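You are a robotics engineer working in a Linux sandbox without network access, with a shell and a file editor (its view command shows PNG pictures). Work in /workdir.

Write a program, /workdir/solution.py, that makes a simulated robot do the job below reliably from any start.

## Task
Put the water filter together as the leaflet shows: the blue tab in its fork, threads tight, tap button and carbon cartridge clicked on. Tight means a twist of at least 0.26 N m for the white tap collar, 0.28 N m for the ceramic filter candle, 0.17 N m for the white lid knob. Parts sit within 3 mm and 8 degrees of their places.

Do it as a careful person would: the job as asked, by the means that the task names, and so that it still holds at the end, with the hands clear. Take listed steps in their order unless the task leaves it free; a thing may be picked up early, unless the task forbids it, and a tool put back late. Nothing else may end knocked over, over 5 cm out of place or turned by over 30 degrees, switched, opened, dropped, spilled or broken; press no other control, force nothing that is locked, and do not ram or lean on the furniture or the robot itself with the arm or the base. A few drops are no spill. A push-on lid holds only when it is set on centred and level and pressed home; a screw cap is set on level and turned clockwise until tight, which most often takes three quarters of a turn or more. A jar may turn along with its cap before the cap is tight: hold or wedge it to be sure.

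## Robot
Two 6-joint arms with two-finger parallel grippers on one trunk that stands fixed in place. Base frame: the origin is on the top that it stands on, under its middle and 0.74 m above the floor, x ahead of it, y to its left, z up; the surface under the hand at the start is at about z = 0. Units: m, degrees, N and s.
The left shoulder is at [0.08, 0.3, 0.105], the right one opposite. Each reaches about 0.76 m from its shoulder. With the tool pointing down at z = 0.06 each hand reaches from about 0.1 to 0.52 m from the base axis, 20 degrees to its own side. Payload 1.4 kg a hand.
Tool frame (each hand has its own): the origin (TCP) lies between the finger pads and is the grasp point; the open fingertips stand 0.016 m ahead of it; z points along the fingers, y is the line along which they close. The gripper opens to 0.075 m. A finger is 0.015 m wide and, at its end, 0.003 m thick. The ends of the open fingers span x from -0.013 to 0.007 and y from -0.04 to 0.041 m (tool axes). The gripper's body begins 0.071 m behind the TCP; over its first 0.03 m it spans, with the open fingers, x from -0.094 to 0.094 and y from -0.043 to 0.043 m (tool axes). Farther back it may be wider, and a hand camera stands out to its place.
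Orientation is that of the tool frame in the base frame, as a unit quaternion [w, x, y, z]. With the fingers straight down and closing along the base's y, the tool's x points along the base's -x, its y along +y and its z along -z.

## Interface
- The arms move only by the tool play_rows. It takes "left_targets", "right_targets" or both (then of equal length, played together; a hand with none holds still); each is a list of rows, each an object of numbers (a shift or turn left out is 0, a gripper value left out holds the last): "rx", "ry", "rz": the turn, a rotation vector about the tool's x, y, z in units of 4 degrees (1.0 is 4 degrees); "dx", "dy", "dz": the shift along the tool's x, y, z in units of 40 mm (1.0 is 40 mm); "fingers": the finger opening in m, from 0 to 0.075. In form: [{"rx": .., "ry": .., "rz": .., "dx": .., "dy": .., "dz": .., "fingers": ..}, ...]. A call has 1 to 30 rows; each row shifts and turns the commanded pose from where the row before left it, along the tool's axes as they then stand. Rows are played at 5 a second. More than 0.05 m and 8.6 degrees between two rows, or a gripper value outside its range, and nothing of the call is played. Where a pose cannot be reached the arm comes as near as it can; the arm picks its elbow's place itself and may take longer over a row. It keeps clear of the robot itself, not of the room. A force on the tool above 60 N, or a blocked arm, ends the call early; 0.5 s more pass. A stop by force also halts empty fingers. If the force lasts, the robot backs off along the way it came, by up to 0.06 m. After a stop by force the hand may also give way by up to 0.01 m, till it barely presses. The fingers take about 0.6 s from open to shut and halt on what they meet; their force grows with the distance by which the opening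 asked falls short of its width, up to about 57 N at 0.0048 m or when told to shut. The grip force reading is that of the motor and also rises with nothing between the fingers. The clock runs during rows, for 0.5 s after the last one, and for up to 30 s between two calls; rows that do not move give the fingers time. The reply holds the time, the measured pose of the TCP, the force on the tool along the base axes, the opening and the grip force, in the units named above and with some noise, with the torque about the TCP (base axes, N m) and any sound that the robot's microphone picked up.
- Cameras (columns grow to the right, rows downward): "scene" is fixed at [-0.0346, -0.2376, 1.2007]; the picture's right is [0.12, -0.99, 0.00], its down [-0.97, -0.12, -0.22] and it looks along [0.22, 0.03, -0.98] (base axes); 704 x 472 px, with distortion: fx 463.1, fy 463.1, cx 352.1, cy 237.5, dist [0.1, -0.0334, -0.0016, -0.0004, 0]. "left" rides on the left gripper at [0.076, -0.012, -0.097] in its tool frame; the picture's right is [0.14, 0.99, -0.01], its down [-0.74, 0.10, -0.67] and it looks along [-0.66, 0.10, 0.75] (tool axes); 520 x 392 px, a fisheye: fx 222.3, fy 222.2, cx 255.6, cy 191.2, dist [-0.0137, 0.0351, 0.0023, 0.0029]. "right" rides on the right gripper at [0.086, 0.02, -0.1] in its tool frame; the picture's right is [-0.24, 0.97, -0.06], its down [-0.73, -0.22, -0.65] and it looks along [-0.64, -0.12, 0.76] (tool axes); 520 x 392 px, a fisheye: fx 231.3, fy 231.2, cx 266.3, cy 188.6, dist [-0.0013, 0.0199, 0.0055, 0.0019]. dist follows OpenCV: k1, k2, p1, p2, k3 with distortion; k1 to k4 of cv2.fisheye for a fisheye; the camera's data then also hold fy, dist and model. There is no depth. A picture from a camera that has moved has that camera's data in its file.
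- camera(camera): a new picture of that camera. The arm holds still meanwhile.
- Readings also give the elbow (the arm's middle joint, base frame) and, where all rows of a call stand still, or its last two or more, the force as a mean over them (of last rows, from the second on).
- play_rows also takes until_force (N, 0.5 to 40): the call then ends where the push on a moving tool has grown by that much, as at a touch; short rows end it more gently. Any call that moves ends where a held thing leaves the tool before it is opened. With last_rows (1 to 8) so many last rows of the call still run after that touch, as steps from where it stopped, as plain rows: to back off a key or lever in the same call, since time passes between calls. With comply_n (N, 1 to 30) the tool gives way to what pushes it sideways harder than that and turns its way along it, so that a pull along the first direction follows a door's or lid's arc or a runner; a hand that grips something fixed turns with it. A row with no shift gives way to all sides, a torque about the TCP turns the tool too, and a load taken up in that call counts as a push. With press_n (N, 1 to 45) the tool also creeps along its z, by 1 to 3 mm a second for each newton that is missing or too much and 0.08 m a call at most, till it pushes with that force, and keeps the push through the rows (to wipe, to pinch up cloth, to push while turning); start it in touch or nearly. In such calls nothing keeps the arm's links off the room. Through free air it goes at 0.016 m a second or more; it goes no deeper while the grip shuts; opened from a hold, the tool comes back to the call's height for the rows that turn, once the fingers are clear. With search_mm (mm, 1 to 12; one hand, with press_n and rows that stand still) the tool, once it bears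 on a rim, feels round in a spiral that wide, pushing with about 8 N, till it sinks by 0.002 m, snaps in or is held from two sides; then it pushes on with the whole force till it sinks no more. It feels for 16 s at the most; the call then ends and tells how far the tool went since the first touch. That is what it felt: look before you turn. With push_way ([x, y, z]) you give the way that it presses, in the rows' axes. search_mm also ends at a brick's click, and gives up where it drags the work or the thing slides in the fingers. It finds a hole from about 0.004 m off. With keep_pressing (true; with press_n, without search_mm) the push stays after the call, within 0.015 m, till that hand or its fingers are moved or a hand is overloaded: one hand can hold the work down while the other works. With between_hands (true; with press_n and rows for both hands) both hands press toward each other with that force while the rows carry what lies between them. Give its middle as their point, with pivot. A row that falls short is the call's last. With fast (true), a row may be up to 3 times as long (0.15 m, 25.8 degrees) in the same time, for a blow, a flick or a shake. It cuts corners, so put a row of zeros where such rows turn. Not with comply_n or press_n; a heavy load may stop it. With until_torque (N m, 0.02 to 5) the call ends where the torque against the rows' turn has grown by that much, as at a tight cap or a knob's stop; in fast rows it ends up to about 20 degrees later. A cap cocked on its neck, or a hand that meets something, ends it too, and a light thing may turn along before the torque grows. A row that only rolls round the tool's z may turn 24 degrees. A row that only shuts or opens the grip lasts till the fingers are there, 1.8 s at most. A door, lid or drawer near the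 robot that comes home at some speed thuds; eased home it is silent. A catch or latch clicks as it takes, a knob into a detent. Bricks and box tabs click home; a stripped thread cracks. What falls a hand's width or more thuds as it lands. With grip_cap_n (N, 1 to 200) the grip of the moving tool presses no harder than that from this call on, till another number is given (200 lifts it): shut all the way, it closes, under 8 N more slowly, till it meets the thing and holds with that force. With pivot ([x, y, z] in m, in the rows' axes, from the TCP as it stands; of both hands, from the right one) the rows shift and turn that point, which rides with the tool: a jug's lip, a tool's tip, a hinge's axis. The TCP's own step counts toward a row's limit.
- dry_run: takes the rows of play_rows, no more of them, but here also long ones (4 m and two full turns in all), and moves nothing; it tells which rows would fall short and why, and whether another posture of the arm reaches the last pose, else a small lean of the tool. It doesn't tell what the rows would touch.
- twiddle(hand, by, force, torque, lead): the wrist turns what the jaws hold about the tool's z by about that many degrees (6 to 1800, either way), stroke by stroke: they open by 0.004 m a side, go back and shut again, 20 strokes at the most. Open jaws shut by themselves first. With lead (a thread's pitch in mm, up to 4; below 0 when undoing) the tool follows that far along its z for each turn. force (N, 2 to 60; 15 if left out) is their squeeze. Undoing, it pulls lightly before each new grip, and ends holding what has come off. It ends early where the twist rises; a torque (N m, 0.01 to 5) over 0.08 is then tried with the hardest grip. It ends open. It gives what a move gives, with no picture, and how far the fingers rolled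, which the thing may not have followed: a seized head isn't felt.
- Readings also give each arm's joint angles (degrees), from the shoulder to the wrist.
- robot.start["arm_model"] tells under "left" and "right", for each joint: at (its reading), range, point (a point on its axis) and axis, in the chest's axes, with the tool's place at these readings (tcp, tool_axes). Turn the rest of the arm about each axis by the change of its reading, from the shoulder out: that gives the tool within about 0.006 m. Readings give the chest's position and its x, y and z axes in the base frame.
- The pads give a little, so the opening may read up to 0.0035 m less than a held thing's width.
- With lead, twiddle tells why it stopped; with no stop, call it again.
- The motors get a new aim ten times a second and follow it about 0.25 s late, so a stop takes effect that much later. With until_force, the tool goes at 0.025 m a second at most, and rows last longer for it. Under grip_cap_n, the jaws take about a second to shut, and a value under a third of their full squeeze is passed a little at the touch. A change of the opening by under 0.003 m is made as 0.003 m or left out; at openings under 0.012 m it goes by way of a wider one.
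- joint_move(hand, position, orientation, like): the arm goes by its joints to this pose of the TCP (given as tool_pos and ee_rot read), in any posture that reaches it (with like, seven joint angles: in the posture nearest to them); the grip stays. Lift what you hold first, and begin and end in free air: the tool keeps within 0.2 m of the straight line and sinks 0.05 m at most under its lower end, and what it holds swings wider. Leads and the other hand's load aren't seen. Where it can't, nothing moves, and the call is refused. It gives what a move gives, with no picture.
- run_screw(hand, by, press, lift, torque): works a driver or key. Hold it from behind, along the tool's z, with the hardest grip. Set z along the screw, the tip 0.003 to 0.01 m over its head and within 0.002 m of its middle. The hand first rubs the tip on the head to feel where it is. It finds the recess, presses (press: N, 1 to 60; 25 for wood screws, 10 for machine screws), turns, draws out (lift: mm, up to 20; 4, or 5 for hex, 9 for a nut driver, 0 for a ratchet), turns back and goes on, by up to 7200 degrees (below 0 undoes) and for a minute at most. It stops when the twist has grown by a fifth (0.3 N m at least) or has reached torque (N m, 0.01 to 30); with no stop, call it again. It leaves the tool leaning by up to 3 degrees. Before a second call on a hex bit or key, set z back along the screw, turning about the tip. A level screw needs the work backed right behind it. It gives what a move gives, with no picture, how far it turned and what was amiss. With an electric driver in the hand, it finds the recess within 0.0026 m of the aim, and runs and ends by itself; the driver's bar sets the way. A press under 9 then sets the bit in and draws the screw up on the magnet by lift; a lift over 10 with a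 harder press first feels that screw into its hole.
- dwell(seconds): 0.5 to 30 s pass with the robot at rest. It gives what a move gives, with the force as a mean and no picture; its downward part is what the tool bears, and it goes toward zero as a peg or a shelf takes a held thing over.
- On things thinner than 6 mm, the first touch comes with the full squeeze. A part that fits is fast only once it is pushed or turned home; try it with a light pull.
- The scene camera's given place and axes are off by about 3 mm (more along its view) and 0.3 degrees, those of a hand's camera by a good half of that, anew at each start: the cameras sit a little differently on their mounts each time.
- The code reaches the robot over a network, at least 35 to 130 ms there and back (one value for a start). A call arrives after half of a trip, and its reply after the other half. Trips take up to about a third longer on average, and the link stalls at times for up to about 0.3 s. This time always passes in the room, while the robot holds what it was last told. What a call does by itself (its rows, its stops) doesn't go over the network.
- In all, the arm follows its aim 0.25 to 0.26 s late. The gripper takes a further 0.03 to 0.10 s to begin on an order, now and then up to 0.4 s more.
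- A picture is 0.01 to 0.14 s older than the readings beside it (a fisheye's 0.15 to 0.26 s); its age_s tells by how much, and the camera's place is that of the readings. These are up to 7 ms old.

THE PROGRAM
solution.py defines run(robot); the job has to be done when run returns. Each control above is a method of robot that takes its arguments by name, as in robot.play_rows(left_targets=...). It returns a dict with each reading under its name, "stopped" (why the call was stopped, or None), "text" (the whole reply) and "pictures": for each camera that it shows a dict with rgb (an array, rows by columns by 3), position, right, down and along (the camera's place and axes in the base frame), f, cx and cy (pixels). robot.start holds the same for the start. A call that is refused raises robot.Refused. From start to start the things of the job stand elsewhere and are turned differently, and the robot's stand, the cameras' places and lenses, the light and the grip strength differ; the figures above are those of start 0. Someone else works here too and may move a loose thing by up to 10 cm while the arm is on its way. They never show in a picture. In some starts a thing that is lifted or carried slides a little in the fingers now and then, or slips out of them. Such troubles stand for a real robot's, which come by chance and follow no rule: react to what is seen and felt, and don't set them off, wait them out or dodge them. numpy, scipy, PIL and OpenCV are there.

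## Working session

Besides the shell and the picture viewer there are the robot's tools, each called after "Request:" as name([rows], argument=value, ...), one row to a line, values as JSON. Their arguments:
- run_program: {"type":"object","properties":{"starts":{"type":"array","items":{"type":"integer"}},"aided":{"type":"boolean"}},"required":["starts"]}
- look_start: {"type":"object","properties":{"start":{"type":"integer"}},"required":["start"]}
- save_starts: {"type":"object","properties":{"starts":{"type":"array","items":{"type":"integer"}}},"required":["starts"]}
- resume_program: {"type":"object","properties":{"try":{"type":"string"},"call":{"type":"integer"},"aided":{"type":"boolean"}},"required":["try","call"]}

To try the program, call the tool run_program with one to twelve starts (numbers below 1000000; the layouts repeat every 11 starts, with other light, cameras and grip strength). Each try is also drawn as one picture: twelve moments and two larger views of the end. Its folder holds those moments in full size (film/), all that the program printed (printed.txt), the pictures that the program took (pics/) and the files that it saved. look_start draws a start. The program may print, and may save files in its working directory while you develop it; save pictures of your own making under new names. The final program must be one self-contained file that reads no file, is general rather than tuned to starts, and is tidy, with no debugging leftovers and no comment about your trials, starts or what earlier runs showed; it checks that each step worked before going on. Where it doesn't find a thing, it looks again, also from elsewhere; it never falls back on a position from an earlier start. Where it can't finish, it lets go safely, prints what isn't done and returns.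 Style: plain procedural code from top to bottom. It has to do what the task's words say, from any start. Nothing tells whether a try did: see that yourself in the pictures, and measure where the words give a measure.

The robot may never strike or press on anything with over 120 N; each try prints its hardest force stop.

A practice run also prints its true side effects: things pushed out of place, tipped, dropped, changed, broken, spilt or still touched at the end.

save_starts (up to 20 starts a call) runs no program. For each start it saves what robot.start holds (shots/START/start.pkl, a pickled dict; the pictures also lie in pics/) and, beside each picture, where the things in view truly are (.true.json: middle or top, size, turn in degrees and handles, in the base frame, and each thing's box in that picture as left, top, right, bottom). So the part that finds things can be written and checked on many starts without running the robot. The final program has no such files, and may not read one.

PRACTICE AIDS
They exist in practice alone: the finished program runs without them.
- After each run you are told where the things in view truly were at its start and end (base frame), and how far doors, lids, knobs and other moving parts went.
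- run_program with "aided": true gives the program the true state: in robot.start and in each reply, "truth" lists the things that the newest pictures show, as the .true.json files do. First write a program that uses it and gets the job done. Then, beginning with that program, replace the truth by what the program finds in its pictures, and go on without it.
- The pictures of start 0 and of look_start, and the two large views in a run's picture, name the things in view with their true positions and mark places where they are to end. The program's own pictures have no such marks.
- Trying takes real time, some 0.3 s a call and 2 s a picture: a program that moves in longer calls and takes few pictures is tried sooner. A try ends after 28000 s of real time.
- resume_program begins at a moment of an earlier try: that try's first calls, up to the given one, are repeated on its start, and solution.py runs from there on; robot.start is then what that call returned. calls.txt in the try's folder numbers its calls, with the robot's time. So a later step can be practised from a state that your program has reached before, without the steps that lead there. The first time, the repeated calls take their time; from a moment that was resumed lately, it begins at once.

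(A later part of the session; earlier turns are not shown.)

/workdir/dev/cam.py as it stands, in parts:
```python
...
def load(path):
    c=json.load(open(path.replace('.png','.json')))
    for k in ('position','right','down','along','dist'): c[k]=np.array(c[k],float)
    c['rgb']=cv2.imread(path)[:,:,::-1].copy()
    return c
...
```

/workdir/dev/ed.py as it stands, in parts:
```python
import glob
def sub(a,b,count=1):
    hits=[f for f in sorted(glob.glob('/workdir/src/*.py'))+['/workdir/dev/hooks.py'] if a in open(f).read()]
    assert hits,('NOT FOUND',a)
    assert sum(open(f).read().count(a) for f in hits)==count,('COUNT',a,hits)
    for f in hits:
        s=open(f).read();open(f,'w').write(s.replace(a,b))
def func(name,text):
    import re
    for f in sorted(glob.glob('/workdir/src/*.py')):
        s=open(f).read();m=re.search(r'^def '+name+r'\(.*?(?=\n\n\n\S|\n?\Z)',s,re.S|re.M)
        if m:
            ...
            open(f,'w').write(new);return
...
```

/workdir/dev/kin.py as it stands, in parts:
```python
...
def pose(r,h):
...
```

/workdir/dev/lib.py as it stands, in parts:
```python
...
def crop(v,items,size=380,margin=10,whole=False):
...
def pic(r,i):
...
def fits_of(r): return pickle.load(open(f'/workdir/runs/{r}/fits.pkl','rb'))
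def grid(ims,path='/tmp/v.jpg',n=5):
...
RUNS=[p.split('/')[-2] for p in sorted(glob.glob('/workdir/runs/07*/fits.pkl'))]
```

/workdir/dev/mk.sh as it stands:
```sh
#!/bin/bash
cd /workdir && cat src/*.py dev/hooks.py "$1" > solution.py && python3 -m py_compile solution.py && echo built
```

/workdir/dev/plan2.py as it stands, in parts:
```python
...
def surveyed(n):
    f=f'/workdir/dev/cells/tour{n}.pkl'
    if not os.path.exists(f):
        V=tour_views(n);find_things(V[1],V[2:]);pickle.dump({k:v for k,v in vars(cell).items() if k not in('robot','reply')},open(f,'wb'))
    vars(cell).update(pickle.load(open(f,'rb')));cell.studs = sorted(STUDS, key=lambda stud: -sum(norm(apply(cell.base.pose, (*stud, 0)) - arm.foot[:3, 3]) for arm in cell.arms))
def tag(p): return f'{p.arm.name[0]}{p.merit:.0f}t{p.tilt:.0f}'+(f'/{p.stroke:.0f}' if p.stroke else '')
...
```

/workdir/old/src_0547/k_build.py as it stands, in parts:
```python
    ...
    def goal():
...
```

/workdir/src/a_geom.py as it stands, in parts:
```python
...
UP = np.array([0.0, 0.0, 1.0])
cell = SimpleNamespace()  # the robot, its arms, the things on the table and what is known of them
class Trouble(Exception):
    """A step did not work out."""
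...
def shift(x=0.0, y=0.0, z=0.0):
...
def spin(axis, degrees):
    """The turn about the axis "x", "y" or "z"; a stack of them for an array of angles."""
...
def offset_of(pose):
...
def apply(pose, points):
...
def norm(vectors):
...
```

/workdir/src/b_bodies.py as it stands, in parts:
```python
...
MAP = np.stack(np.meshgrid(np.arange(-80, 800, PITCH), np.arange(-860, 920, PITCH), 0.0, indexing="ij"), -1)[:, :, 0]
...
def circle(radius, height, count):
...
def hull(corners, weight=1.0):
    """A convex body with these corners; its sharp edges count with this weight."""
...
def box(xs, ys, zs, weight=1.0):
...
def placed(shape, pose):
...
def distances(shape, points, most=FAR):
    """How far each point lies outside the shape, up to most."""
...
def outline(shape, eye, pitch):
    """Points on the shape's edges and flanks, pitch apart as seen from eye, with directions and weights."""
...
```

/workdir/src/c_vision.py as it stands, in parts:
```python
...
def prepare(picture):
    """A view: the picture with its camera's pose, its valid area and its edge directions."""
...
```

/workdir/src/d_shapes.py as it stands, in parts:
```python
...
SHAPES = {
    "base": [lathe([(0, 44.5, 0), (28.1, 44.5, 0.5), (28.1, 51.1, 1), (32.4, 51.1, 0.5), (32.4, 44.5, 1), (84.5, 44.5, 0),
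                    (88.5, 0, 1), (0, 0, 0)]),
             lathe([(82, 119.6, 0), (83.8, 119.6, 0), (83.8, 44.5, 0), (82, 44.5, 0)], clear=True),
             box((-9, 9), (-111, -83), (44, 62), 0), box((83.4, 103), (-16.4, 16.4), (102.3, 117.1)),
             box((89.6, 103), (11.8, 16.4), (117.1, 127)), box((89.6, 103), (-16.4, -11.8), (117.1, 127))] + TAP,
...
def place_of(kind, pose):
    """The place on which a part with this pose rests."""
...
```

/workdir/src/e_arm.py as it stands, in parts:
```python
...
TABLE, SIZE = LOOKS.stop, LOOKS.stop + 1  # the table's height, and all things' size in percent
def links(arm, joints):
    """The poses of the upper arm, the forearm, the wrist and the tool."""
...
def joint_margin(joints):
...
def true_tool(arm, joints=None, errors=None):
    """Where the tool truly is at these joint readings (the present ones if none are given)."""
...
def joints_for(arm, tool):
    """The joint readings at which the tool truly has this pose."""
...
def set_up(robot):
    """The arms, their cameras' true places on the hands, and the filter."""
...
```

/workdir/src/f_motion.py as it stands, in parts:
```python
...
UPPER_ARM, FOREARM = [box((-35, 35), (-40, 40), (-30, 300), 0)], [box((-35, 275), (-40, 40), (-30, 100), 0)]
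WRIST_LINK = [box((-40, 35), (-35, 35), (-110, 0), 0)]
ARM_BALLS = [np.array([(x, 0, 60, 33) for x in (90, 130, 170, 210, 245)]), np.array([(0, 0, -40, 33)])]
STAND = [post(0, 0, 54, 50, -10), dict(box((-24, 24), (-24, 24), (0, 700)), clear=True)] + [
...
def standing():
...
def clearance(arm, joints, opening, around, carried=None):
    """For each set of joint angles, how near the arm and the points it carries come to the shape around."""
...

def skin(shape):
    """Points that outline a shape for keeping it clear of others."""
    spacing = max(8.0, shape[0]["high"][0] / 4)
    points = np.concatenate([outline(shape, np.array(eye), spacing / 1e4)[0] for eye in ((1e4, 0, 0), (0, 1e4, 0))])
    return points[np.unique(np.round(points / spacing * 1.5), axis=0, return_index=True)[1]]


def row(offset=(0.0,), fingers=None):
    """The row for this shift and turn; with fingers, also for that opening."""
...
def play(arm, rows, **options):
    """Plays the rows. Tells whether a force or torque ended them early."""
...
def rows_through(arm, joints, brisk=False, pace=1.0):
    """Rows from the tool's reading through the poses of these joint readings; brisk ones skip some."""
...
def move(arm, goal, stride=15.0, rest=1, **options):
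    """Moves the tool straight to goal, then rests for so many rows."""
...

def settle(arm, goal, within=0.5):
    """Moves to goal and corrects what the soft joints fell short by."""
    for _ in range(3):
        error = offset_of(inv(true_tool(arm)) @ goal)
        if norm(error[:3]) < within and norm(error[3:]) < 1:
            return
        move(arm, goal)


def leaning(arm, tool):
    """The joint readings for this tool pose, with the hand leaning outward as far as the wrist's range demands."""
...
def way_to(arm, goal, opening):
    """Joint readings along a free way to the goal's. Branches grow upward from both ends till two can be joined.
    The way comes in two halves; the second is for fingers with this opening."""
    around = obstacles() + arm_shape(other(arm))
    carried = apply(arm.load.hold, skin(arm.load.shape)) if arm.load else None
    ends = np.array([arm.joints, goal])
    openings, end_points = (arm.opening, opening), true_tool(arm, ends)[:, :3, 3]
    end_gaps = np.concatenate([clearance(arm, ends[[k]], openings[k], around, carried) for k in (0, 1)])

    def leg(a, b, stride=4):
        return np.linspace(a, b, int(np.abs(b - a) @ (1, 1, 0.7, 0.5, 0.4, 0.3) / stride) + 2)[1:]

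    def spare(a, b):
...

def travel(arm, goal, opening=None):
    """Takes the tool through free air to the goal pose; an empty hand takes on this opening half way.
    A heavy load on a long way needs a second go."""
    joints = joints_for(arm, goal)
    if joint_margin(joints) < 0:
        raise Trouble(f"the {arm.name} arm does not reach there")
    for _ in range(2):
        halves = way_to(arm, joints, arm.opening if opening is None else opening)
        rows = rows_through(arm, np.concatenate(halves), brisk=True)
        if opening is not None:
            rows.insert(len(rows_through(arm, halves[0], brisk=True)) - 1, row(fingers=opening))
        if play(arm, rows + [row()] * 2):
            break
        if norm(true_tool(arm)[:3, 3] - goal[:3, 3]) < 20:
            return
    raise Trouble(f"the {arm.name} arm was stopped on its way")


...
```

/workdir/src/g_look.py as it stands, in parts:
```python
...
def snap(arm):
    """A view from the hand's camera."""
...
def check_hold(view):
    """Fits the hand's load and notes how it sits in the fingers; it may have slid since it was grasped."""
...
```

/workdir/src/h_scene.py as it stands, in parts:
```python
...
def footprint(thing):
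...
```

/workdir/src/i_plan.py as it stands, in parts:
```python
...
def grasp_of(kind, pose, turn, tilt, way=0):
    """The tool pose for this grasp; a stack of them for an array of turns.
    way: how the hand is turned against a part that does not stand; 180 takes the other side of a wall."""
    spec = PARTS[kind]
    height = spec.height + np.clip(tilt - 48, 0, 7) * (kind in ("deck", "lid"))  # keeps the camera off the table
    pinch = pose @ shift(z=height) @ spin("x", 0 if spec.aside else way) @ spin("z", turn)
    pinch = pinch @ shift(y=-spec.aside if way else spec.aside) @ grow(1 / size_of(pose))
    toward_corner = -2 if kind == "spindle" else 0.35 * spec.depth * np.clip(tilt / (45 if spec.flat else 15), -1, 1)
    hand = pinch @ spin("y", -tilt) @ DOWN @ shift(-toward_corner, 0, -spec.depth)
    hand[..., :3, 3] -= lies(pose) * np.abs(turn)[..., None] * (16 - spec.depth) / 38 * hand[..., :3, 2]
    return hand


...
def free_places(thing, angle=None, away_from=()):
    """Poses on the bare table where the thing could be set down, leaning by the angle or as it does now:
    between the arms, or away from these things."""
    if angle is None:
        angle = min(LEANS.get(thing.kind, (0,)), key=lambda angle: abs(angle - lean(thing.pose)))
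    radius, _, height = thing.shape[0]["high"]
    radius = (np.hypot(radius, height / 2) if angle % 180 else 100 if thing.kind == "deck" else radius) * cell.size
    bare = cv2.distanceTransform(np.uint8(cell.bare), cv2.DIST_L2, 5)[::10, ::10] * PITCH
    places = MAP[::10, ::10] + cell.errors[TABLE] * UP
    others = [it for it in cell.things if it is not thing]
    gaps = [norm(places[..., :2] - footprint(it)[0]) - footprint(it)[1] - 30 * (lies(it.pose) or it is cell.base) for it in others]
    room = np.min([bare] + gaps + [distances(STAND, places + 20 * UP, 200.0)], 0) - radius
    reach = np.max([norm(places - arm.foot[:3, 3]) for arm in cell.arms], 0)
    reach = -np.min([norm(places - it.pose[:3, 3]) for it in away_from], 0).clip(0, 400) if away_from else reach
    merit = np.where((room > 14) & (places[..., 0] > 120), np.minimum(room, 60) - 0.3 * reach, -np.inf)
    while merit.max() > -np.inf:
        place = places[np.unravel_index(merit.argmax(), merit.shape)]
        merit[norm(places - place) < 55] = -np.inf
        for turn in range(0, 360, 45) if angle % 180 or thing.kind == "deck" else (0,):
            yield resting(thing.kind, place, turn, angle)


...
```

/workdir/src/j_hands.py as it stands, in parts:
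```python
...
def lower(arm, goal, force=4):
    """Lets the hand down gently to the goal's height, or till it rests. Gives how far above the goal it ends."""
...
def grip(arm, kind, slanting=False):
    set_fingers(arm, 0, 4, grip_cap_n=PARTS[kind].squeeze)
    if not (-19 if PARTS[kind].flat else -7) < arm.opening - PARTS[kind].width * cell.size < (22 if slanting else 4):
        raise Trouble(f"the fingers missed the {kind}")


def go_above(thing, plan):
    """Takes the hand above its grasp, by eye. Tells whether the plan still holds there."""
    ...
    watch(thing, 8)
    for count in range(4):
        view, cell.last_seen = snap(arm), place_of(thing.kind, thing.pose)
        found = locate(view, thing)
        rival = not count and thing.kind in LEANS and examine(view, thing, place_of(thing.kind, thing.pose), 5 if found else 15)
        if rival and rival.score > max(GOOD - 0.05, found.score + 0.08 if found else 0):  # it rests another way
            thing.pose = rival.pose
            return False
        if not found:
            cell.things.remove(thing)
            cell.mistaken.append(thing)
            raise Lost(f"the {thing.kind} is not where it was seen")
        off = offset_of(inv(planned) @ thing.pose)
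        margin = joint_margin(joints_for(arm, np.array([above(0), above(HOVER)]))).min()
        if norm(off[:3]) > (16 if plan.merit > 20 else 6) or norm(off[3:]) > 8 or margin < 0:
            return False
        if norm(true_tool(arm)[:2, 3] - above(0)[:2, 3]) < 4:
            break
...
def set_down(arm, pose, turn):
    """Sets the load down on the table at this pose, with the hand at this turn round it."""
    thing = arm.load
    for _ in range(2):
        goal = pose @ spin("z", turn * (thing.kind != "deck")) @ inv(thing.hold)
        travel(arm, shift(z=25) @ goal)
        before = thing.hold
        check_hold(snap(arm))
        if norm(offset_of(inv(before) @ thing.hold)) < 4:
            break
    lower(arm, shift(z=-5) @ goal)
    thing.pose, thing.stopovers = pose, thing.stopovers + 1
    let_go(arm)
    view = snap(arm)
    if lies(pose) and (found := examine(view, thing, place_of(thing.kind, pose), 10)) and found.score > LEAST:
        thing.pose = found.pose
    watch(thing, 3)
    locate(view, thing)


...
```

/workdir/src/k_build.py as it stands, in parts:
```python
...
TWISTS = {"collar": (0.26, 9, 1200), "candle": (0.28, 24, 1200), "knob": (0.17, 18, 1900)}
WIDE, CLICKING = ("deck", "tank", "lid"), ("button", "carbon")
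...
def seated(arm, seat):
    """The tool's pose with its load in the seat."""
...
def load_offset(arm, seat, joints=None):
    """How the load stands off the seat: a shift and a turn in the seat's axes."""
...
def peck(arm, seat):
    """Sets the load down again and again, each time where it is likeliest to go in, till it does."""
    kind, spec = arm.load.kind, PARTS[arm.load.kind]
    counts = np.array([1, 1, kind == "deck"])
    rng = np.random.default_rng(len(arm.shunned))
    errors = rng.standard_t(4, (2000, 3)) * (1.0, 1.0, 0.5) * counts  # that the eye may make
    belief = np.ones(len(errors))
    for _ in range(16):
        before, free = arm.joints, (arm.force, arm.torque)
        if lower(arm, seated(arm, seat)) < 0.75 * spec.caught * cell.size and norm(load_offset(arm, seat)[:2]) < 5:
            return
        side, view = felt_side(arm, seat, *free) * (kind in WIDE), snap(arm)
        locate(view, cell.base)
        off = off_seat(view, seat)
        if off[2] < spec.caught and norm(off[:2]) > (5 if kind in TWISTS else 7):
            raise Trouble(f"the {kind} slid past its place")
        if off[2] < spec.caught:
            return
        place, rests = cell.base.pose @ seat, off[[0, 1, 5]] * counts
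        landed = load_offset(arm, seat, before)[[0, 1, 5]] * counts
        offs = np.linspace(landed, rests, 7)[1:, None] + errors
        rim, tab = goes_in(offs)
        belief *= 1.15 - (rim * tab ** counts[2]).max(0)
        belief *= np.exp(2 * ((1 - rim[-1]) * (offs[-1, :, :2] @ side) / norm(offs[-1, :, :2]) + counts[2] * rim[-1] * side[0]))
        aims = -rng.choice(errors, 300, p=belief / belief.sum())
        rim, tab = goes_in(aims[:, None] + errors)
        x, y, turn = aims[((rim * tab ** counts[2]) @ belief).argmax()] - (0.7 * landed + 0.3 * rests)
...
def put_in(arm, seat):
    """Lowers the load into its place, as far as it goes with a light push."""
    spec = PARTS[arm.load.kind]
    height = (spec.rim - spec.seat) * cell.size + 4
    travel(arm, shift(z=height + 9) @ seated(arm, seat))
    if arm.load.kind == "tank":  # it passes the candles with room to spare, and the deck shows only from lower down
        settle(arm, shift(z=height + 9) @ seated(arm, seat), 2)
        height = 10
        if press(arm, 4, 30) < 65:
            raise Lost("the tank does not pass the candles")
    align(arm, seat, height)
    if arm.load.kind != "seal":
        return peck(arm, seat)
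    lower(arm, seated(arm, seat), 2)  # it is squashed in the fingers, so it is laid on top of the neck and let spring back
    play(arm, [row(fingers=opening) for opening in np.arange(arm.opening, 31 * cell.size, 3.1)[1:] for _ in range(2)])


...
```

```bash
cd /workdir && grep -c "leant" runs/06[4-9]*/log.txt runs/07*/log.txt | grep -v ':0'; cat > /tmp/u7.py <<'E'
exec(open('/workdir/dev/lib.py').read())
r='071_start28'
vars(cell).update(pickle.load(open(f'/workdir/runs/{r}/s10.pkl','rb')))
arm=cell.arms[0]
f=[f for f in fits_of(r) if f['call']==604][0]
tool=f['cam']@inv(arm.mount);print(tool[:3,3])
for dz in (0,-18,-36):
    q=joints_for(arm,shift(z=dz)@tool);print(q,[p[:3,3] for p in links(arm,q)],apply(links(arm,q)[2],(0,0,-74)))
    for t in cell.things:
        c=clearance(arm,q[None],50,placed(t.shape,t.pose))
        pts=np.concatenate([apply(p,b[:,:3]) for p,b in zip(links(arm,q)[1:3],ARM_BALLS)])
        d=distances(placed(t.shape,t.pose),pts,150.).min()
        if d<100: print(t.kind,t.pose[:3,3],c,d)
print([(t['name'],t['centre']) for t in f['truth']])
im=pic(r,f['pic'])['rgb'];cv2.imwrite('/tmp/v.jpg',im[::-1,::-1,::-1])
E
python3 /tmp/u7.py; grep -n -A22 "^def gripper_shape" src/d_shapes.py
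```

```text
runs/071_start28/log.txt:8
[385.45 217.1   57.73]
[  36.59    9.43  121.16   44.18  121.53 -103.81] [array([ 76.06, 288.08, 105.  ]), array([110.8 , 262.28, 365.43]), array([291.51, 128.11, 251.58]), array([387.63, 210.42,  59.94])] [296.93 124.08 177.89]
base [365.46  -1.52   0.26] [22.] 81.40156945673924
tank [487.1  233.46   0.26] [-0.58] 81.51824528536143
[  36.64   11.43  123.41   39.96  121.53 -103.76] [array([ 76.05, 288.06, 105.  ]), array([118.01, 256.86, 363.77]), array([291.37, 127.93, 233.58]), array([387.46, 210.25,  41.94])] [296.76 123.92 159.89]
base [365.46  -1.52   0.26] [22.] 74.98484902643456
tank [487.1  233.46   0.26] [-0.58] 81.51824528536143
[  36.68   13.71  125.39   35.72  121.54 -103.7 ] [array([ 76.04, 288.05, 105.  ]), array([126.21, 250.68, 361.48]), array([291.23, 127.75, 215.59]), array([387.29, 210.08,  23.94])] [296.59 123.75 141.89]
base [365.46  -1.52   0.26] [16.07] 64.1349562876727
tank [487.1  233.46   0.26] [-0.58] 81.51824528536143
[('filter base', [0.341, -0.014, 0.061]), ('mineral stone cartridge', [0.364, -0.003, 0.063]), ('candle deck', [0.367, -0.015, 0.13]), ('black rubber washer', [0.331, -0.031, 0.13]), ('blue mesh sleeve', [0.308, 0.333, 0.032]), ('black rubber washer', [0.405, -0.018, 0.13]), ('blue mesh sleeve', [0.369, -0.424, 0.032]), ('black rubber washer', [0.357, 0.039, 0.13]), ('blue mesh sleeve', [0.546, -0.384, 0.032]), ('clear upper tank', [0.071, 0.989, -0.685]), ('blue filter lid', [0.454, -0.236, 0.022]), ('white tap collar', [0.246, -0.024, 0.085]), ('blue tap button', [0.247, -0.024, 0.109]), ('black carbon cartridge', [0.364, -0.003, 0.088]), ('ceramic filter candle', [0.396, 0.224, 0.017]), ('ceramic filter candle', [0.5, 0.055, 0.017])]
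61:def gripper_shape(opening):
62-    tip = [(-7, 0.3, 16.5), (8, 0.3, 16.5), (-7, 3, 16.5), (8, 3, 16.5),
63-           (-31, 0.3, -12), (8, 0.3, -12), (-31, 8.5, -12), (8, 8.5, -12)]
64-    root = tip[4:] + [(-58, 0.5, -38), (-95, 1, -50), (-95, 25, -50), (8, 25, -50),
65-                      (-95, 1, -72), (8, 1, -72), (-95, 25, -72), (8, 25, -72)]
66-    fingers = [hull([(x, side * (y + opening / 2), z) for x, y, z in corners], 0)
67-               for side in (1, -1) for corners in (tip, root)]
68-    return fingers + [box((-96, 13), (-52, 52), (-97, -62), 0), box((-76, -12), (-33, 33), (-200, -97), 0)]
69-
70-
71-def gripper_balls(opening, camera):
72-    """Balls (x, y, z, radius) that outline the hand."""
73-    balls = []
74-    for z in (15, 10, 4, -3, -11, -20, -29, -39, -50, -62):
75-        back, thick = np.interp(z, (-50, -39, 0, 15), (-94, -53, -18, -5)), np.interp(z, (-50, -12, 15), (25, 7, 3))
76-        for x in np.linspace(back, 7, int((7 - back) / (6 - z / 7)) + 2):
77-            balls += [(x, side * (opening / 2 + y), z, 0) for side in (1, -1) for y in (0, thick)[x not in (back, 7):]]
78-    balls += [(x, y, -80, 19) for x in (-79, -54, -29, -4) for y in (-35, -12, 12, 35)]
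79-    balls += [(-44, 0, z, 33) for z in (-115, -140, -165)]
80-    return np.array(balls + [(x, camera[1], -105, 10) for x in (15, 35, 55)] + [(*camera + (7, 0, -8), 24)])
81-
82-
83-def finger_edges(opening):
```

```bash
cd /workdir && cat > /tmp/u8.py <<'E'
exec(open('/workdir/dev/lib.py').read())
ims=[]
for s in sorted(glob.glob('/workdir/shots/*/start.pkl'))[:40]:
    S=pickle.load(open(s,'rb'));set_up(SimpleNamespace(start=S))
    v=prepare(S['pictures']['scene'])
    if v.noise>0.004 and len(ims)<90 and 0: continue
    for arm in cell.arms:
        W=links(arm,arm.joints)[2]
        sh=[box((-40,35),(-35,35),(-110,0))]
        e=outline(sh,apply(inv(W),v.pose[:3,3]),2/v.f)
        ims.append(crop(v,[(W,e)],380,35))
    if len(ims)>=8: break
grid(ims,n=4)
E
python3 /tmp/u8.py; python3 -c "
import cv2
a=cv2.imread('/workdir/runs/071_start28/film/09_1698s.png');print(a.shape);b=cv2.imread('/workdir/runs/071_start28/film/00_0s.png');v=cv2.imread('/tmp/v.jpg')
import numpy as np
h,w=a.shape[:2]
r=np.concatenate([cv2.resize(x[:h//2,w//8:w//8+int(h*0.76)],(760,500),interpolation=cv2.INTER_CUBIC) for x in (a,b)],1)
cv2.imwrite('/tmp/v.jpg',np.concatenate([v,(255*(r/255.)**0.6).astype(np.uint8)]))"
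```

```text
(400, 640, 3)
```

View /tmp/v.jpg

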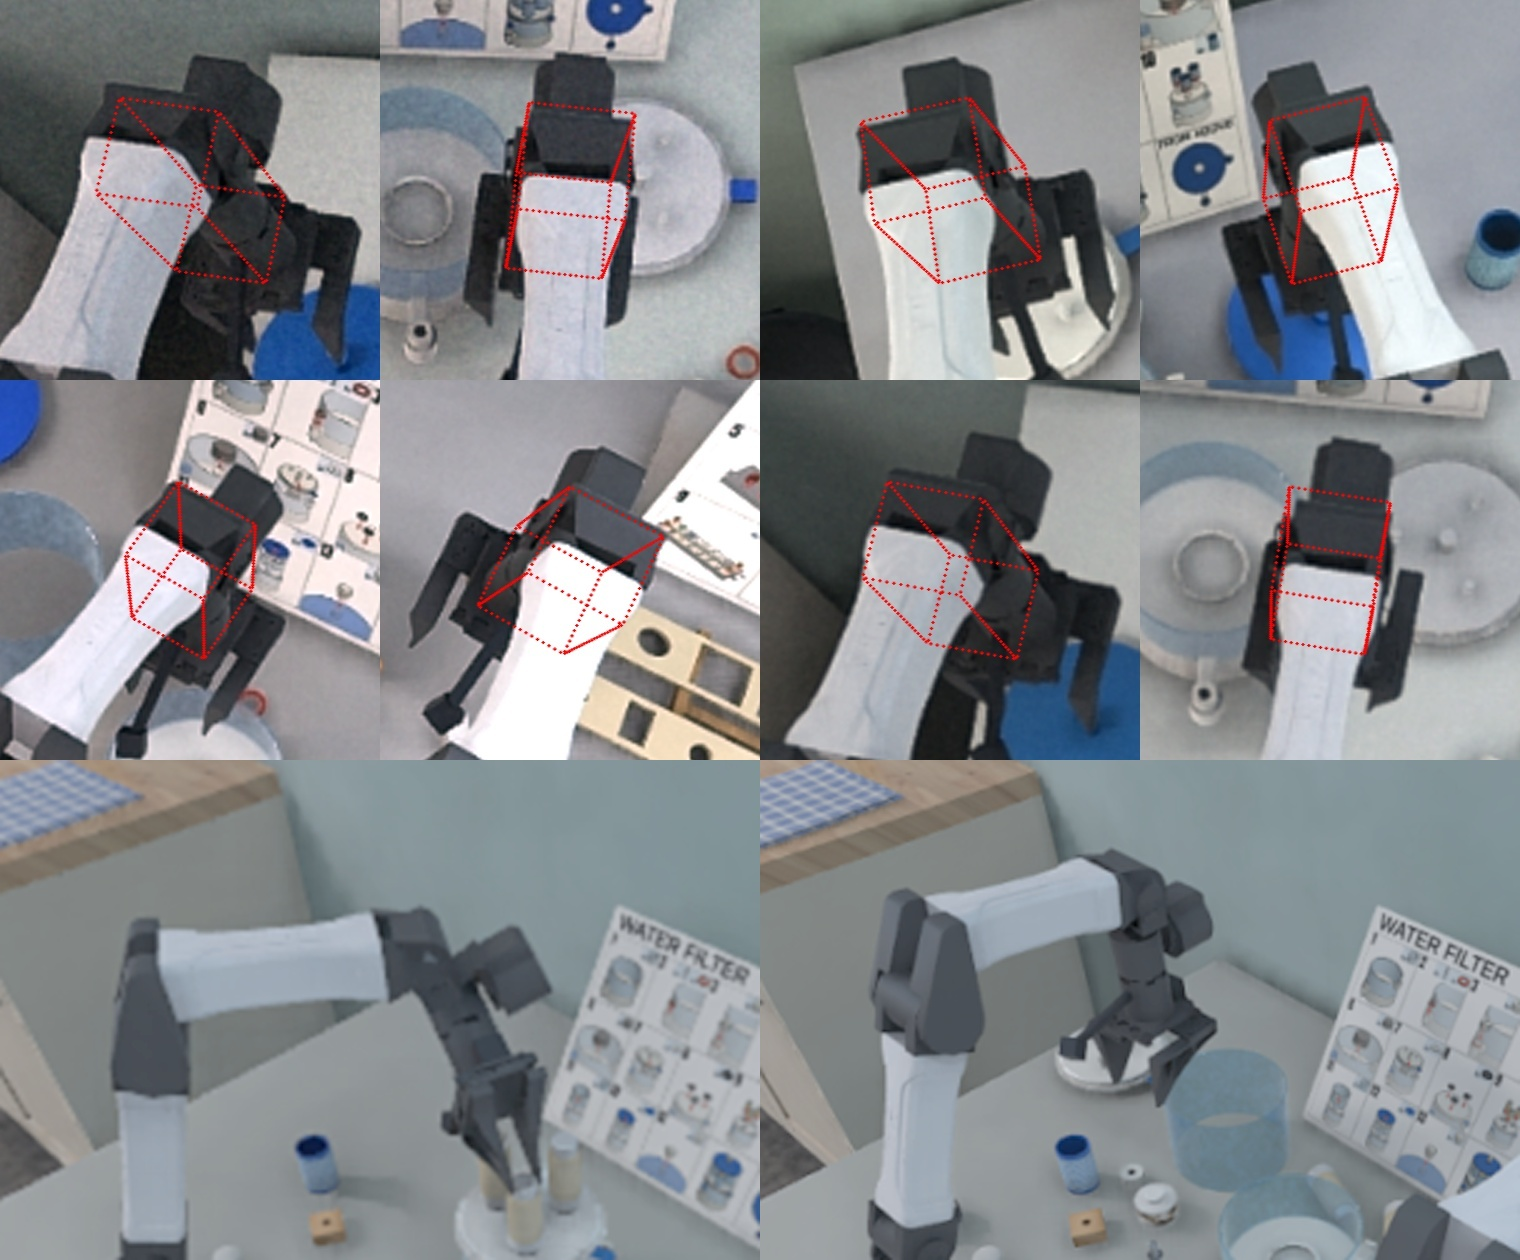

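```bash
cd /workdir && cp -r src old/v14 && sed -i 's/sh=\[box((-40,35),(-35,35),(-110,0))\]/sh=[box((35,102),(-29,29),(-103,-45))]/; s/380,35/300,20/; s/>=8/>=4/' /tmp/u8.py && python3 /tmp/u8.py; cat > /tmp/u9.py <<'E'
exec(open('/workdir/dev/lib.py').read())
for r in RUNS:
    F=[f for f in fits_of(r) if f['who']=='check_hold'];last=None
    for c in sorted({f['call'] for f in F}):
        G=[f for f in F if f['call']==c];f=max(G,key=lambda f:f['found'].score);o=offset_of(inv(f['pose'])@f['found'].pose);k=f['shape'][0]['id'][0]
        if (norm(o[3:])>4.5 or norm(o[:3])>6) and (k,r)!=last and k not in('seal','washer'): print(r,c,k,o.round(1),round(f['found'].score,2));last=(k,r)
E
python3 /tmp/u9.py; grep -h -B3 "left the tool" runs/069*/log.txt runs/07*/log.txt | grep -E "grip|left the tool|off_seat" | sed -e 's/  */ /g' -e 's/F\[.*\] o/o/' | cut -c1-75 | paste -s | sed -e 's/the held[^\t]*\t/\n/g'; grep -B6 "does not reach" runs/071_start28/log.txt | sed -e 's/  */ /g' | cut -c1-150
```

```text
070_start25 1015 tank [-1.7 -5.4  5.2 -3.1 -0.1 -0.7] 0.63
070_start30 384 carbon [ 1.  -0.5 -1.2  0.4 -8.   0.1] 0.58
071_start22 508 carbon [ 1.2  0.6  6.6  0.  -1.6 -0. ] 0.69
071_start26 322 carbon [ 1.1 -0.7 -1.  -0.  -5.4  0.1] 0.56
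071_start26 462 candle [13.   2.2  4.5  2.1 -6.  -2.5] 0.22
071_start26 882 tank [-15.2  -1.1   1.7  -0.1   5.8   0.1] 0.53
071_start27 721 candle [ 8.5 -1.7  2.  -1.9 -9.2  4. ] 0.34
071_start28 339 carbon [ 1.1 -0.1 -0.4  0.4 -6.3  0.1] 0.5
[409|772] off_seat left [ 0. 0. 46.5] -> [ 0.5 -0.9 4.3 0.1 -0.1 -0.4]	[417|787] >> heard: thud | stopped in row 7 (left hand): 
[861|1638] >> stopped in row 3 (left hand): 
[895|1703] grip right lid 0 -> None o22.1 z31.5	[897|1704] >> stopped in row 5 (right hand): 
[408|750] grip left washer 0 -> None o30.7 z15.7	[409|750] >> stopped in row 3 (left hand): 
[694|1224] grip right candle 0 -> None o35.2 z27.4	[695|1224] >> stopped in row 3 (right hand): 
[715|1267] grip right candle 24 -> None o35.7 z23.2	[716|1267] >> stopped in row 3 (right hand): 
[737|1315] grip left candle 0 -> None o35.4 z26.0	[739|1316] >> stopped in row 10 (left hand): 
[592|1234] grip right washer 0 -> None o31.8 z18.8	[594|1236] >> stopped in row 6 (right hand): 
[372|652] grip left washer 0 -> None o30.4 z13.7	[373|652] >> stopped in row 3 (left hand): 
[845|1593] grip left sleeve 0 -> None o40.0 z49.1	[847|1595] >> heard: thud | stopped in row 6 (left hand): the held thing le
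[793|1493] === STEP 12 ('candle', 2)
[793|1493] next_carry candle [329. -27.6 133.7] -> (candle[519. 98. 19.] plan(left w180 t64 -12>0 sFalse m26) [440. 215.1 18.5])
[796|1504] examine view candle[518. 97. 19.] [500. 55.9 0.3] 5 -> fit(0.64 v0.9 l90)
[797|1504] barred left [497.3 53.1 24.8] -> False
[797|1504] go_above candle[518. 97. 19.] plan(left w180 t64 -12>0 sFalse m26) -> True
[802|1513] grip left candle 0 -> None F[ 2.5 -0.2 1.9] T[0.12, -0.03, -0.02] o35.5 z26.9
candle: the left arm does not reach there
```

View /tmp/v.jpg

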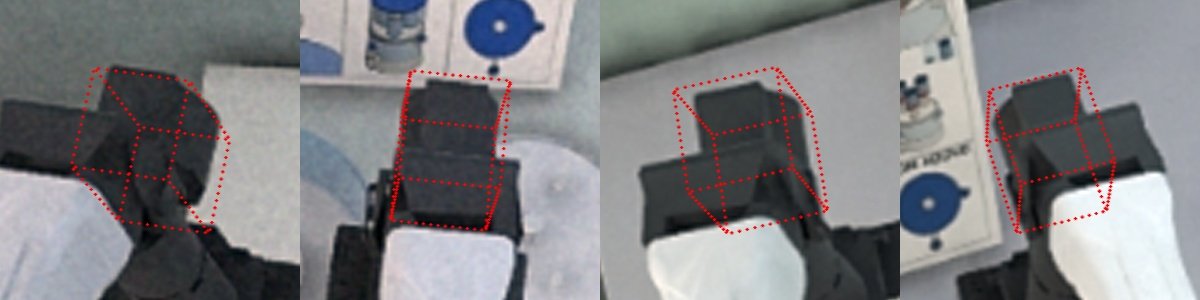

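```bash
cd /workdir && python3 - <<'E'
exec(open('/workdir/dev/ed.py').read())
sub('''WRIST_LINK = [box((-40, 35), (-35, 35), (-110, 0), 0)]
ARM_BALLS = [np.array([(x, 0, 60, 33) for x in (90, 130, 170, 210, 245)]), np.array([(0, 0, -40, 33)])]''',
'''WRIST_LINK = [box((-40, 35), (-35, 35), (-110, 0), 0), box((35, 100), (-29, 29), (-103, -45), 0)]
ARM_BALLS = [np.array([(x, 0, 60, 36) for x in (90, 130, 170, 210, 245)]),
             np.array([(0, 0, -40, 36), (40, 0, -74, 35), (72, 0, -74, 37)])]''')
func('skin','''
def skin(shape):
    """Points that outline a shape for keeping it clear of others."""
    spacing = max(8.0, shape[0]["high"][0] / 5)
    points = np.concatenate([outline(shape, eye, spacing / 1e4)[0] for eye in circle(1e4, 1e3, 8)[:4]])
    return points[np.unique(np.round(points / spacing * 1.2), axis=0, return_index=True)[1]]
''')
sub('''    carried = apply(arm.load.hold, skin(arm.load.shape)) if arm.load else None''',
'''    carried = apply(arm.load.hold, skin(arm.load.shape) - 12 * UP * (arm.load.kind in WIDE)) if arm.load else None''')
func('travel','''
def travel(arm, goal, opening=None):
    """Takes the tool through free air to the goal pose; an empty hand takes on this opening half way."""
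    joints = joints_for(arm, goal)
    if joint_margin(joints) < 0:
        raise Trouble(f"the {arm.name} arm does not reach there")
    halves = way_to(arm, joints, arm.opening if opening is None else opening)
    rows = rows_through(arm, np.concatenate(halves), brisk=True)
    if opening is not None:
        rows.insert(len(rows_through(arm, halves[0], brisk=True)) - 1, row(fingers=opening))
    if play(arm, rows + [row()] * 2) or norm(true_tool(arm)[:3, 3] - goal[:3, 3]) > 30:
        raise Trouble(f"the {arm.name} arm was stopped on its way")
''')
func('settle','''
def settle(arm, goal, within=0.5):
    """Moves to goal and corrects what the soft joints fell short by."""
    for count in range(3):
        error = offset_of(inv(true_tool(arm)) @ goal)
        if norm(error[:3]) < within and norm(error[3:]) < 1:
            return
        if count and norm(error[:3]) > 11 or move(arm, goal):
            raise Trouble(f"the {arm.name} arm is held up")
''')
sub('''@ spin("x", 0 if spec.aside else way) @ spin("z", turn)''','''@ spin("z", turn) @ spin("x", 0 if spec.aside else way)''')
sub('''    merit = np.where((room > 14) & (places[..., 0] > 120), np''','''    able = (room > 14) & (places[..., 0] > 120) & (distances(cell.table_top, places) < -radius / 2)
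    merit = np.where(able, np''')
sub('''    cell.studs = sorted(''','''    spots = [(*footprint(it)[0], 0) + circle(footprint(it)[1], z, 8) for it in cell.things for z in (-99, 99)]
    cell.table_top = [hull(np.concatenate(spots + [arm.foot[:3, 3] + circle(50, z, 8) for arm in cell.arms for z in (-99, 99)]), 0)]
    cell.studs = sorted(''')
sub('''    lower(arm, shift(z=-5) @ goal)
''','''    if lower(arm, shift(z=-12) @ goal) < 1:
        cell.bare &= norm((MAP - pose[:3, 3])[..., :2]) > 80
        raise Trouble(f"there is no table under the {thing.kind}")
''')
sub('''        if lower(arm, seated(arm, seat)) < 0.75 * spec.caught * cell.size and norm(load_offset(arm, seat)[:2]) < 5:''',
'''        if lower(arm, seated(arm, seat)) < 0.75 * spec.caught * cell.size and norm(load_offset(arm, seat)[:2]) < 0.7 * leeway:''')
sub('''        if off[2] < spec.caught and norm(off[:2]) > (5 if kind in TWISTS else 7):
            raise Trouble(f"the {kind} slid past its place")
        if off[2] < spec.caught:
            return
''','''        if off[2] < spec.caught and norm(off[:2]) < leeway:
            return
        if off[2] < min(spec.caught, spec.rim - spec.seat - 7):
            raise Trouble(f"the {kind} slid past its place")
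''')
sub('''    counts = np.array([1, 1, kind == "deck"])
''','''    counts, leeway = np.array([1, 1, kind == "deck"]), 4 if kind in TWISTS or kind in CLICKING else 7
''')
func('apart','''
def within_filter(kind, pose):
    """Whether a thing of this kind at the pose would take the room of one that is fitted already."""
    radius, _, height = SHAPES[kind][0]["high"]
    inside = apply(pose, circle(0.7 * radius, height / 2, 12))
    return bool(cell.fitted) and (distances(placed(cell.built, cell.base.pose), inside) < -1).mean() > 0.5


def apart(kind, pose):
    """Whether a thing of this kind has room at the pose, beside, on or in the known ones."""
    place, radius = place_of(kind, pose), SHAPES[kind][0]["high"][0] * cell.size
    if within_filter(kind, pose):
        return False
    return all(norm(place[:2] - footprint(it)[0]) > (0.4 if {kind, it.kind} <= {"seal", "washer"} else 0.8) * (radius + footprint(it)[1])
               or radius < 60 < footprint(it)[1] and (it.kind == "tank" or place[2] > cell.errors[TABLE] + 6) for it in standing())
''')
sub('''        if not found:
            cell.things.remove(thing)''','''        if not found or within_filter(thing.kind, thing.pose):
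            cell.things.remove(thing)''')
sub('''        raise Trouble(f"the fingers missed the {kind}")


def go_above''','''        raise Trouble(f"the fingers missed the {kind}: they stand {arm.opening:.0f} mm apart")


def go_above''')
E
cat dev/plan2.py; grep -n "lower(arm, shift(z=-12" -B3 -A3 src/j_hands.py; grep -h "stopped on its way" -B4 runs/064_start20/log.txt runs/060_start3/log.txt | sed -e 's/  */ /g' | cut -c1-170 | head -24
```

```text
# plans the whole job on the surveyed tours (cells cached in dev/cells/tourN.pkl)
exec(open('/workdir/dev/tour.py').read());exec(open('/workdir/src/z_run.py').read())
import os
def surveyed(n):
    f=f'/workdir/dev/cells/tour{n}.pkl'
    if not os.path.exists(f):
        V=tour_views(n);find_things(V[1],V[2:]);pickle.dump({k:v for k,v in vars(cell).items() if k not in('robot','reply')},open(f,'wb'))
    vars(cell).update(pickle.load(open(f,'rb')));cell.studs = sorted(STUDS, key=lambda stud: -sum(norm(apply(cell.base.pose, (*stud, 0)) - arm.foot[:3, 3]) for arm in cell.arms))
def tag(p): return f'{p.arm.name[0]}{p.merit:.0f}t{p.tilt:.0f}'+(f'/{p.stroke:.0f}' if p.stroke else '')
if __name__=='__main__':
  for n in map(int,sys.argv[1:]):
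    surveyed(n);out=[];t0=time.time();miss=[k for k in MARKS if missing(k)]
    for kind,stud in STEPS:
        seat=seat_of(kind,stud);loose=[t for t in cell.things if t.kind==kind];o='none'
        if loose:
            o=''
            while True:
                t,p,stop=next_carry(kind,cell.base.pose@seat)
                if not p: o+='FAIL'+str(t.pose[:2,3].round());break
                o+=tag(p)
                if stop is None: break
                o+=f'({t.kind[:3]}{t.pose[0,3]:.0f},{t.pose[1,3]:.0f})>';t.pose=stop;t.stopovers+=1
            cell.things.remove(t)
        add_to_filter(kind,seat,np.zeros(6));out.append(kind[:3]+':'+o)
    print(n,miss,cell.base.pose[:2,3].round(),round(bearing(cell.base.pose[:3,0])),f'{time.time()-t0:.0f}s',' '.join(o for o in out if '>' in o or 'FAIL' in o or 'none' in o or int(re.findall(r'-?\d+',o)[0])<16),flush=True)
129-        check_hold(snap(arm))
130-        if norm(offset_of(inv(before) @ thing.hold)) < 4:
131-            break
132:    if lower(arm, shift(z=-12) @ goal) < 1:
133-        cell.bare &= norm((MAP - pose[:3, 3])[..., :2]) > 80
134-        raise Trouble(f"there is no table under the {thing.kind}")
135-    thing.pose, thing.stopovers = pose, thing.stopovers + 1
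[662|1177] barred left [459.2 162.6 20.2] -> False
[662|1177] go_above candle[451. 213. 13.] plan(left w0 t112 -12>0 sFalse m18) -> True
[665|1185] grip left candle 0 -> None F[-0.8 0.2 0.3] T[0.04, 0.02, 0.03] o35.8 z19.4
[667|1186] >> stopped in row 13 (left hand): the force on the tool passed its limit at 85 N (the readings are from after the stop); the commanded pose is now the measured
candle: the left arm was stopped on its way
--
[716|1338] look_at [369.2 205.4 122.2] -> view
[716|1338] examine view candle [369.2 205.4 122.2] 5 -> fit(0.53 v0.4 l0)
[716|1338] search candle view -> None [('candle[218. 0. 13.]', 90), ('candle[451. 213. 13.]', 90), ('candle[370. 204. 122.]', 0)] true [(array([371., 207., 180.]), 0, -17
[717|1338] >> left hand out of reach, approached as far as the arm can: row 22 (row 22: the arm would meet the other arm; short by 0.013 m and 1.0 degrees)
candle: the left arm was stopped on its way
--
[739|1398] go_above candle[367. 204. 122.] plan(right w0 t66 50>-150 s100.0 m32) -> True
[744|1406] grip right candle 0 -> None F[-0.4 -1.7 0.1] T[0.3, -0.12, 0.03] o35.8 z179.6
candle: the filter's base is not where it was seen
[753|1419] >> heard: thud, thud | heard=thud, thud
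candle: the right arm was stopped on its way
--
[54|120] lower right [ 524.3 -475.7 15.6] -> 5.0 F[-0.4 0.1 4.4] T[0.04, 0.0, 0.0] o35.3 z20.5
[58|124] set_down right [ 489. -511. 17.7] 0.0 -> None
[58|124] next_carry seal [325.4 -62.7 67.4] -> (seal[ 135. -317. -0.] plan(right w0 t-40 20>110 sFalse m11) [ 260. -180. -0.1])
[59|124] >> right hand out of reach, approached as far as the arm can: row 24 (row 24: the arm would meet the robot's body; short by 0.004 m and 2.0 degrees)
seal: the right arm was stopped on its way
```

```bash
cd /workdir && python3 - <<'E'
exec(open('/workdir/dev/ed.py').read())
sub('''    spots = [(*footprint(it)[0], 0) + circle(footprint(it)[1], z, 8) for it in cell.things for z in (-99, 99)]
    cell.table_top = [hull(np.concatenate(spots + [arm.foot[:3, 3] + circle(50, z, 8) for arm in cell.arms for z in (-99, 99)]), 0)]
''','''    cell.table_top = table_top()
''')
sub('''def within_filter(''','''def table_top():
    """The space over what is table for certain, as a shape: all that lies between the arms' feet and the things."""
    discs = [footprint(thing) for thing in cell.things] + [(arm.foot[:2, 3], 50) for arm in cell.arms]
    return [hull(np.concatenate([circle(radius, z, 8) + (x, y, 0) for (x, y), radius in discs for z in (-200, 200)]), 0)]


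def within_filter(''')
sub('lower(arm, shift(z=-12) @ goal) < 1','lower(arm, shift(z=-16) @ goal) < 1')
sub('''        settle(arm, shift(z=height + 9) @ seated(arm, seat), 2)
''','''        check_hold(snap(arm))
        settle(arm, shift(z=height + 9) @ seated(arm, seat), 2)
''')
E
sed -i "s/;cell.studs = sorted/;cell.table_top=table_top();[setattr(t,'shape',SHAPES[t.kind]) for t in cell.things];cell.studs = sorted/" dev/plan2.py; dev/mk.sh exp/full.py; (python3 dev/plan2.py 54 45 28 53 35 > /tmp/a.txt 2>&1 & python3 dev/plan2.py 18 38 36 30 44 59 > /tmp/b.txt 2>&1; wait); cat /tmp/a.txt /tmp/b.txt
```

```text
built
54 [] [360. 246.] -80 39s sea:l19t0(sea483,259)>l33t20 can:r29t94(can374,-67)>l27t62/120 can:r31t64(can239,-159)>r29t74/110 sle:l27t-4(sle147,378)>l34t44 kno:l28t-16(kno76,435)>l24t48/60
45 [] [397. -81.] -92 37s col:l23t-8(col115,213)>r29t36/110 can:r18t94(can141,-365)>r33t62/120 can:r24t118(can519,-171)>r33t74/120 sle:r19t54(sle537,-0)>r34t44
28 [] [365.  -2.] -78 41s can:l34t54(tan488,234)>r18t88(can136,-234)>r12t131(can539,-24)>r26t66/120 can:l25t70(can520,98)>l22t66/50
53 [] [336. 236.] -95 21s col:l15t36/30 can:r15t82/30 can:l19t70(can452,216)>l29t66/90
35 [] [385.  62.] -97 22s col:l25t-16(col92,421)>l26t40/120 can:l14t124(can590,-24)>r33t62/120 can:r30t82(can331,-257)>l33t66/120 can:r30t88(can485,-280)>r28t70/120 kno:l30t12(kno159,379)>l29t48/80
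18 [] [391. 203.] -111 34s 
38 [] [377. 240.] -98 22s can:l31t64(can212,-105)>l31t62/110 can:l29t106(can543,103)>r27t66/70 can:l20t128(can518,204)>l25t78/80
36 [] [436. -37.] -76 73s sea:r21t-36(sea135,-324)>r33t20 but:l27t-8(but156,350)>l34t20 can:r27t76(can228,-186)>r27t66/80 kno:l34t44(kno286,340)>r22t48/40
30 [] [385.  29.] -104 24s can:r30t70(can427,-311)>r31t66/110 can:l27t88(can114,-115)>l27t66/120
44 [] [ 423. -185.] -82 11s can:r31t76(can297,-461)>r29t62/90 can:r26t76(can171,-432)>r31t66/110 lid:l35t40(lid428,298)>r34t40
59 [] [372. 138.] -91 7s can:l16t124(can473,199)>r27t66/100
```

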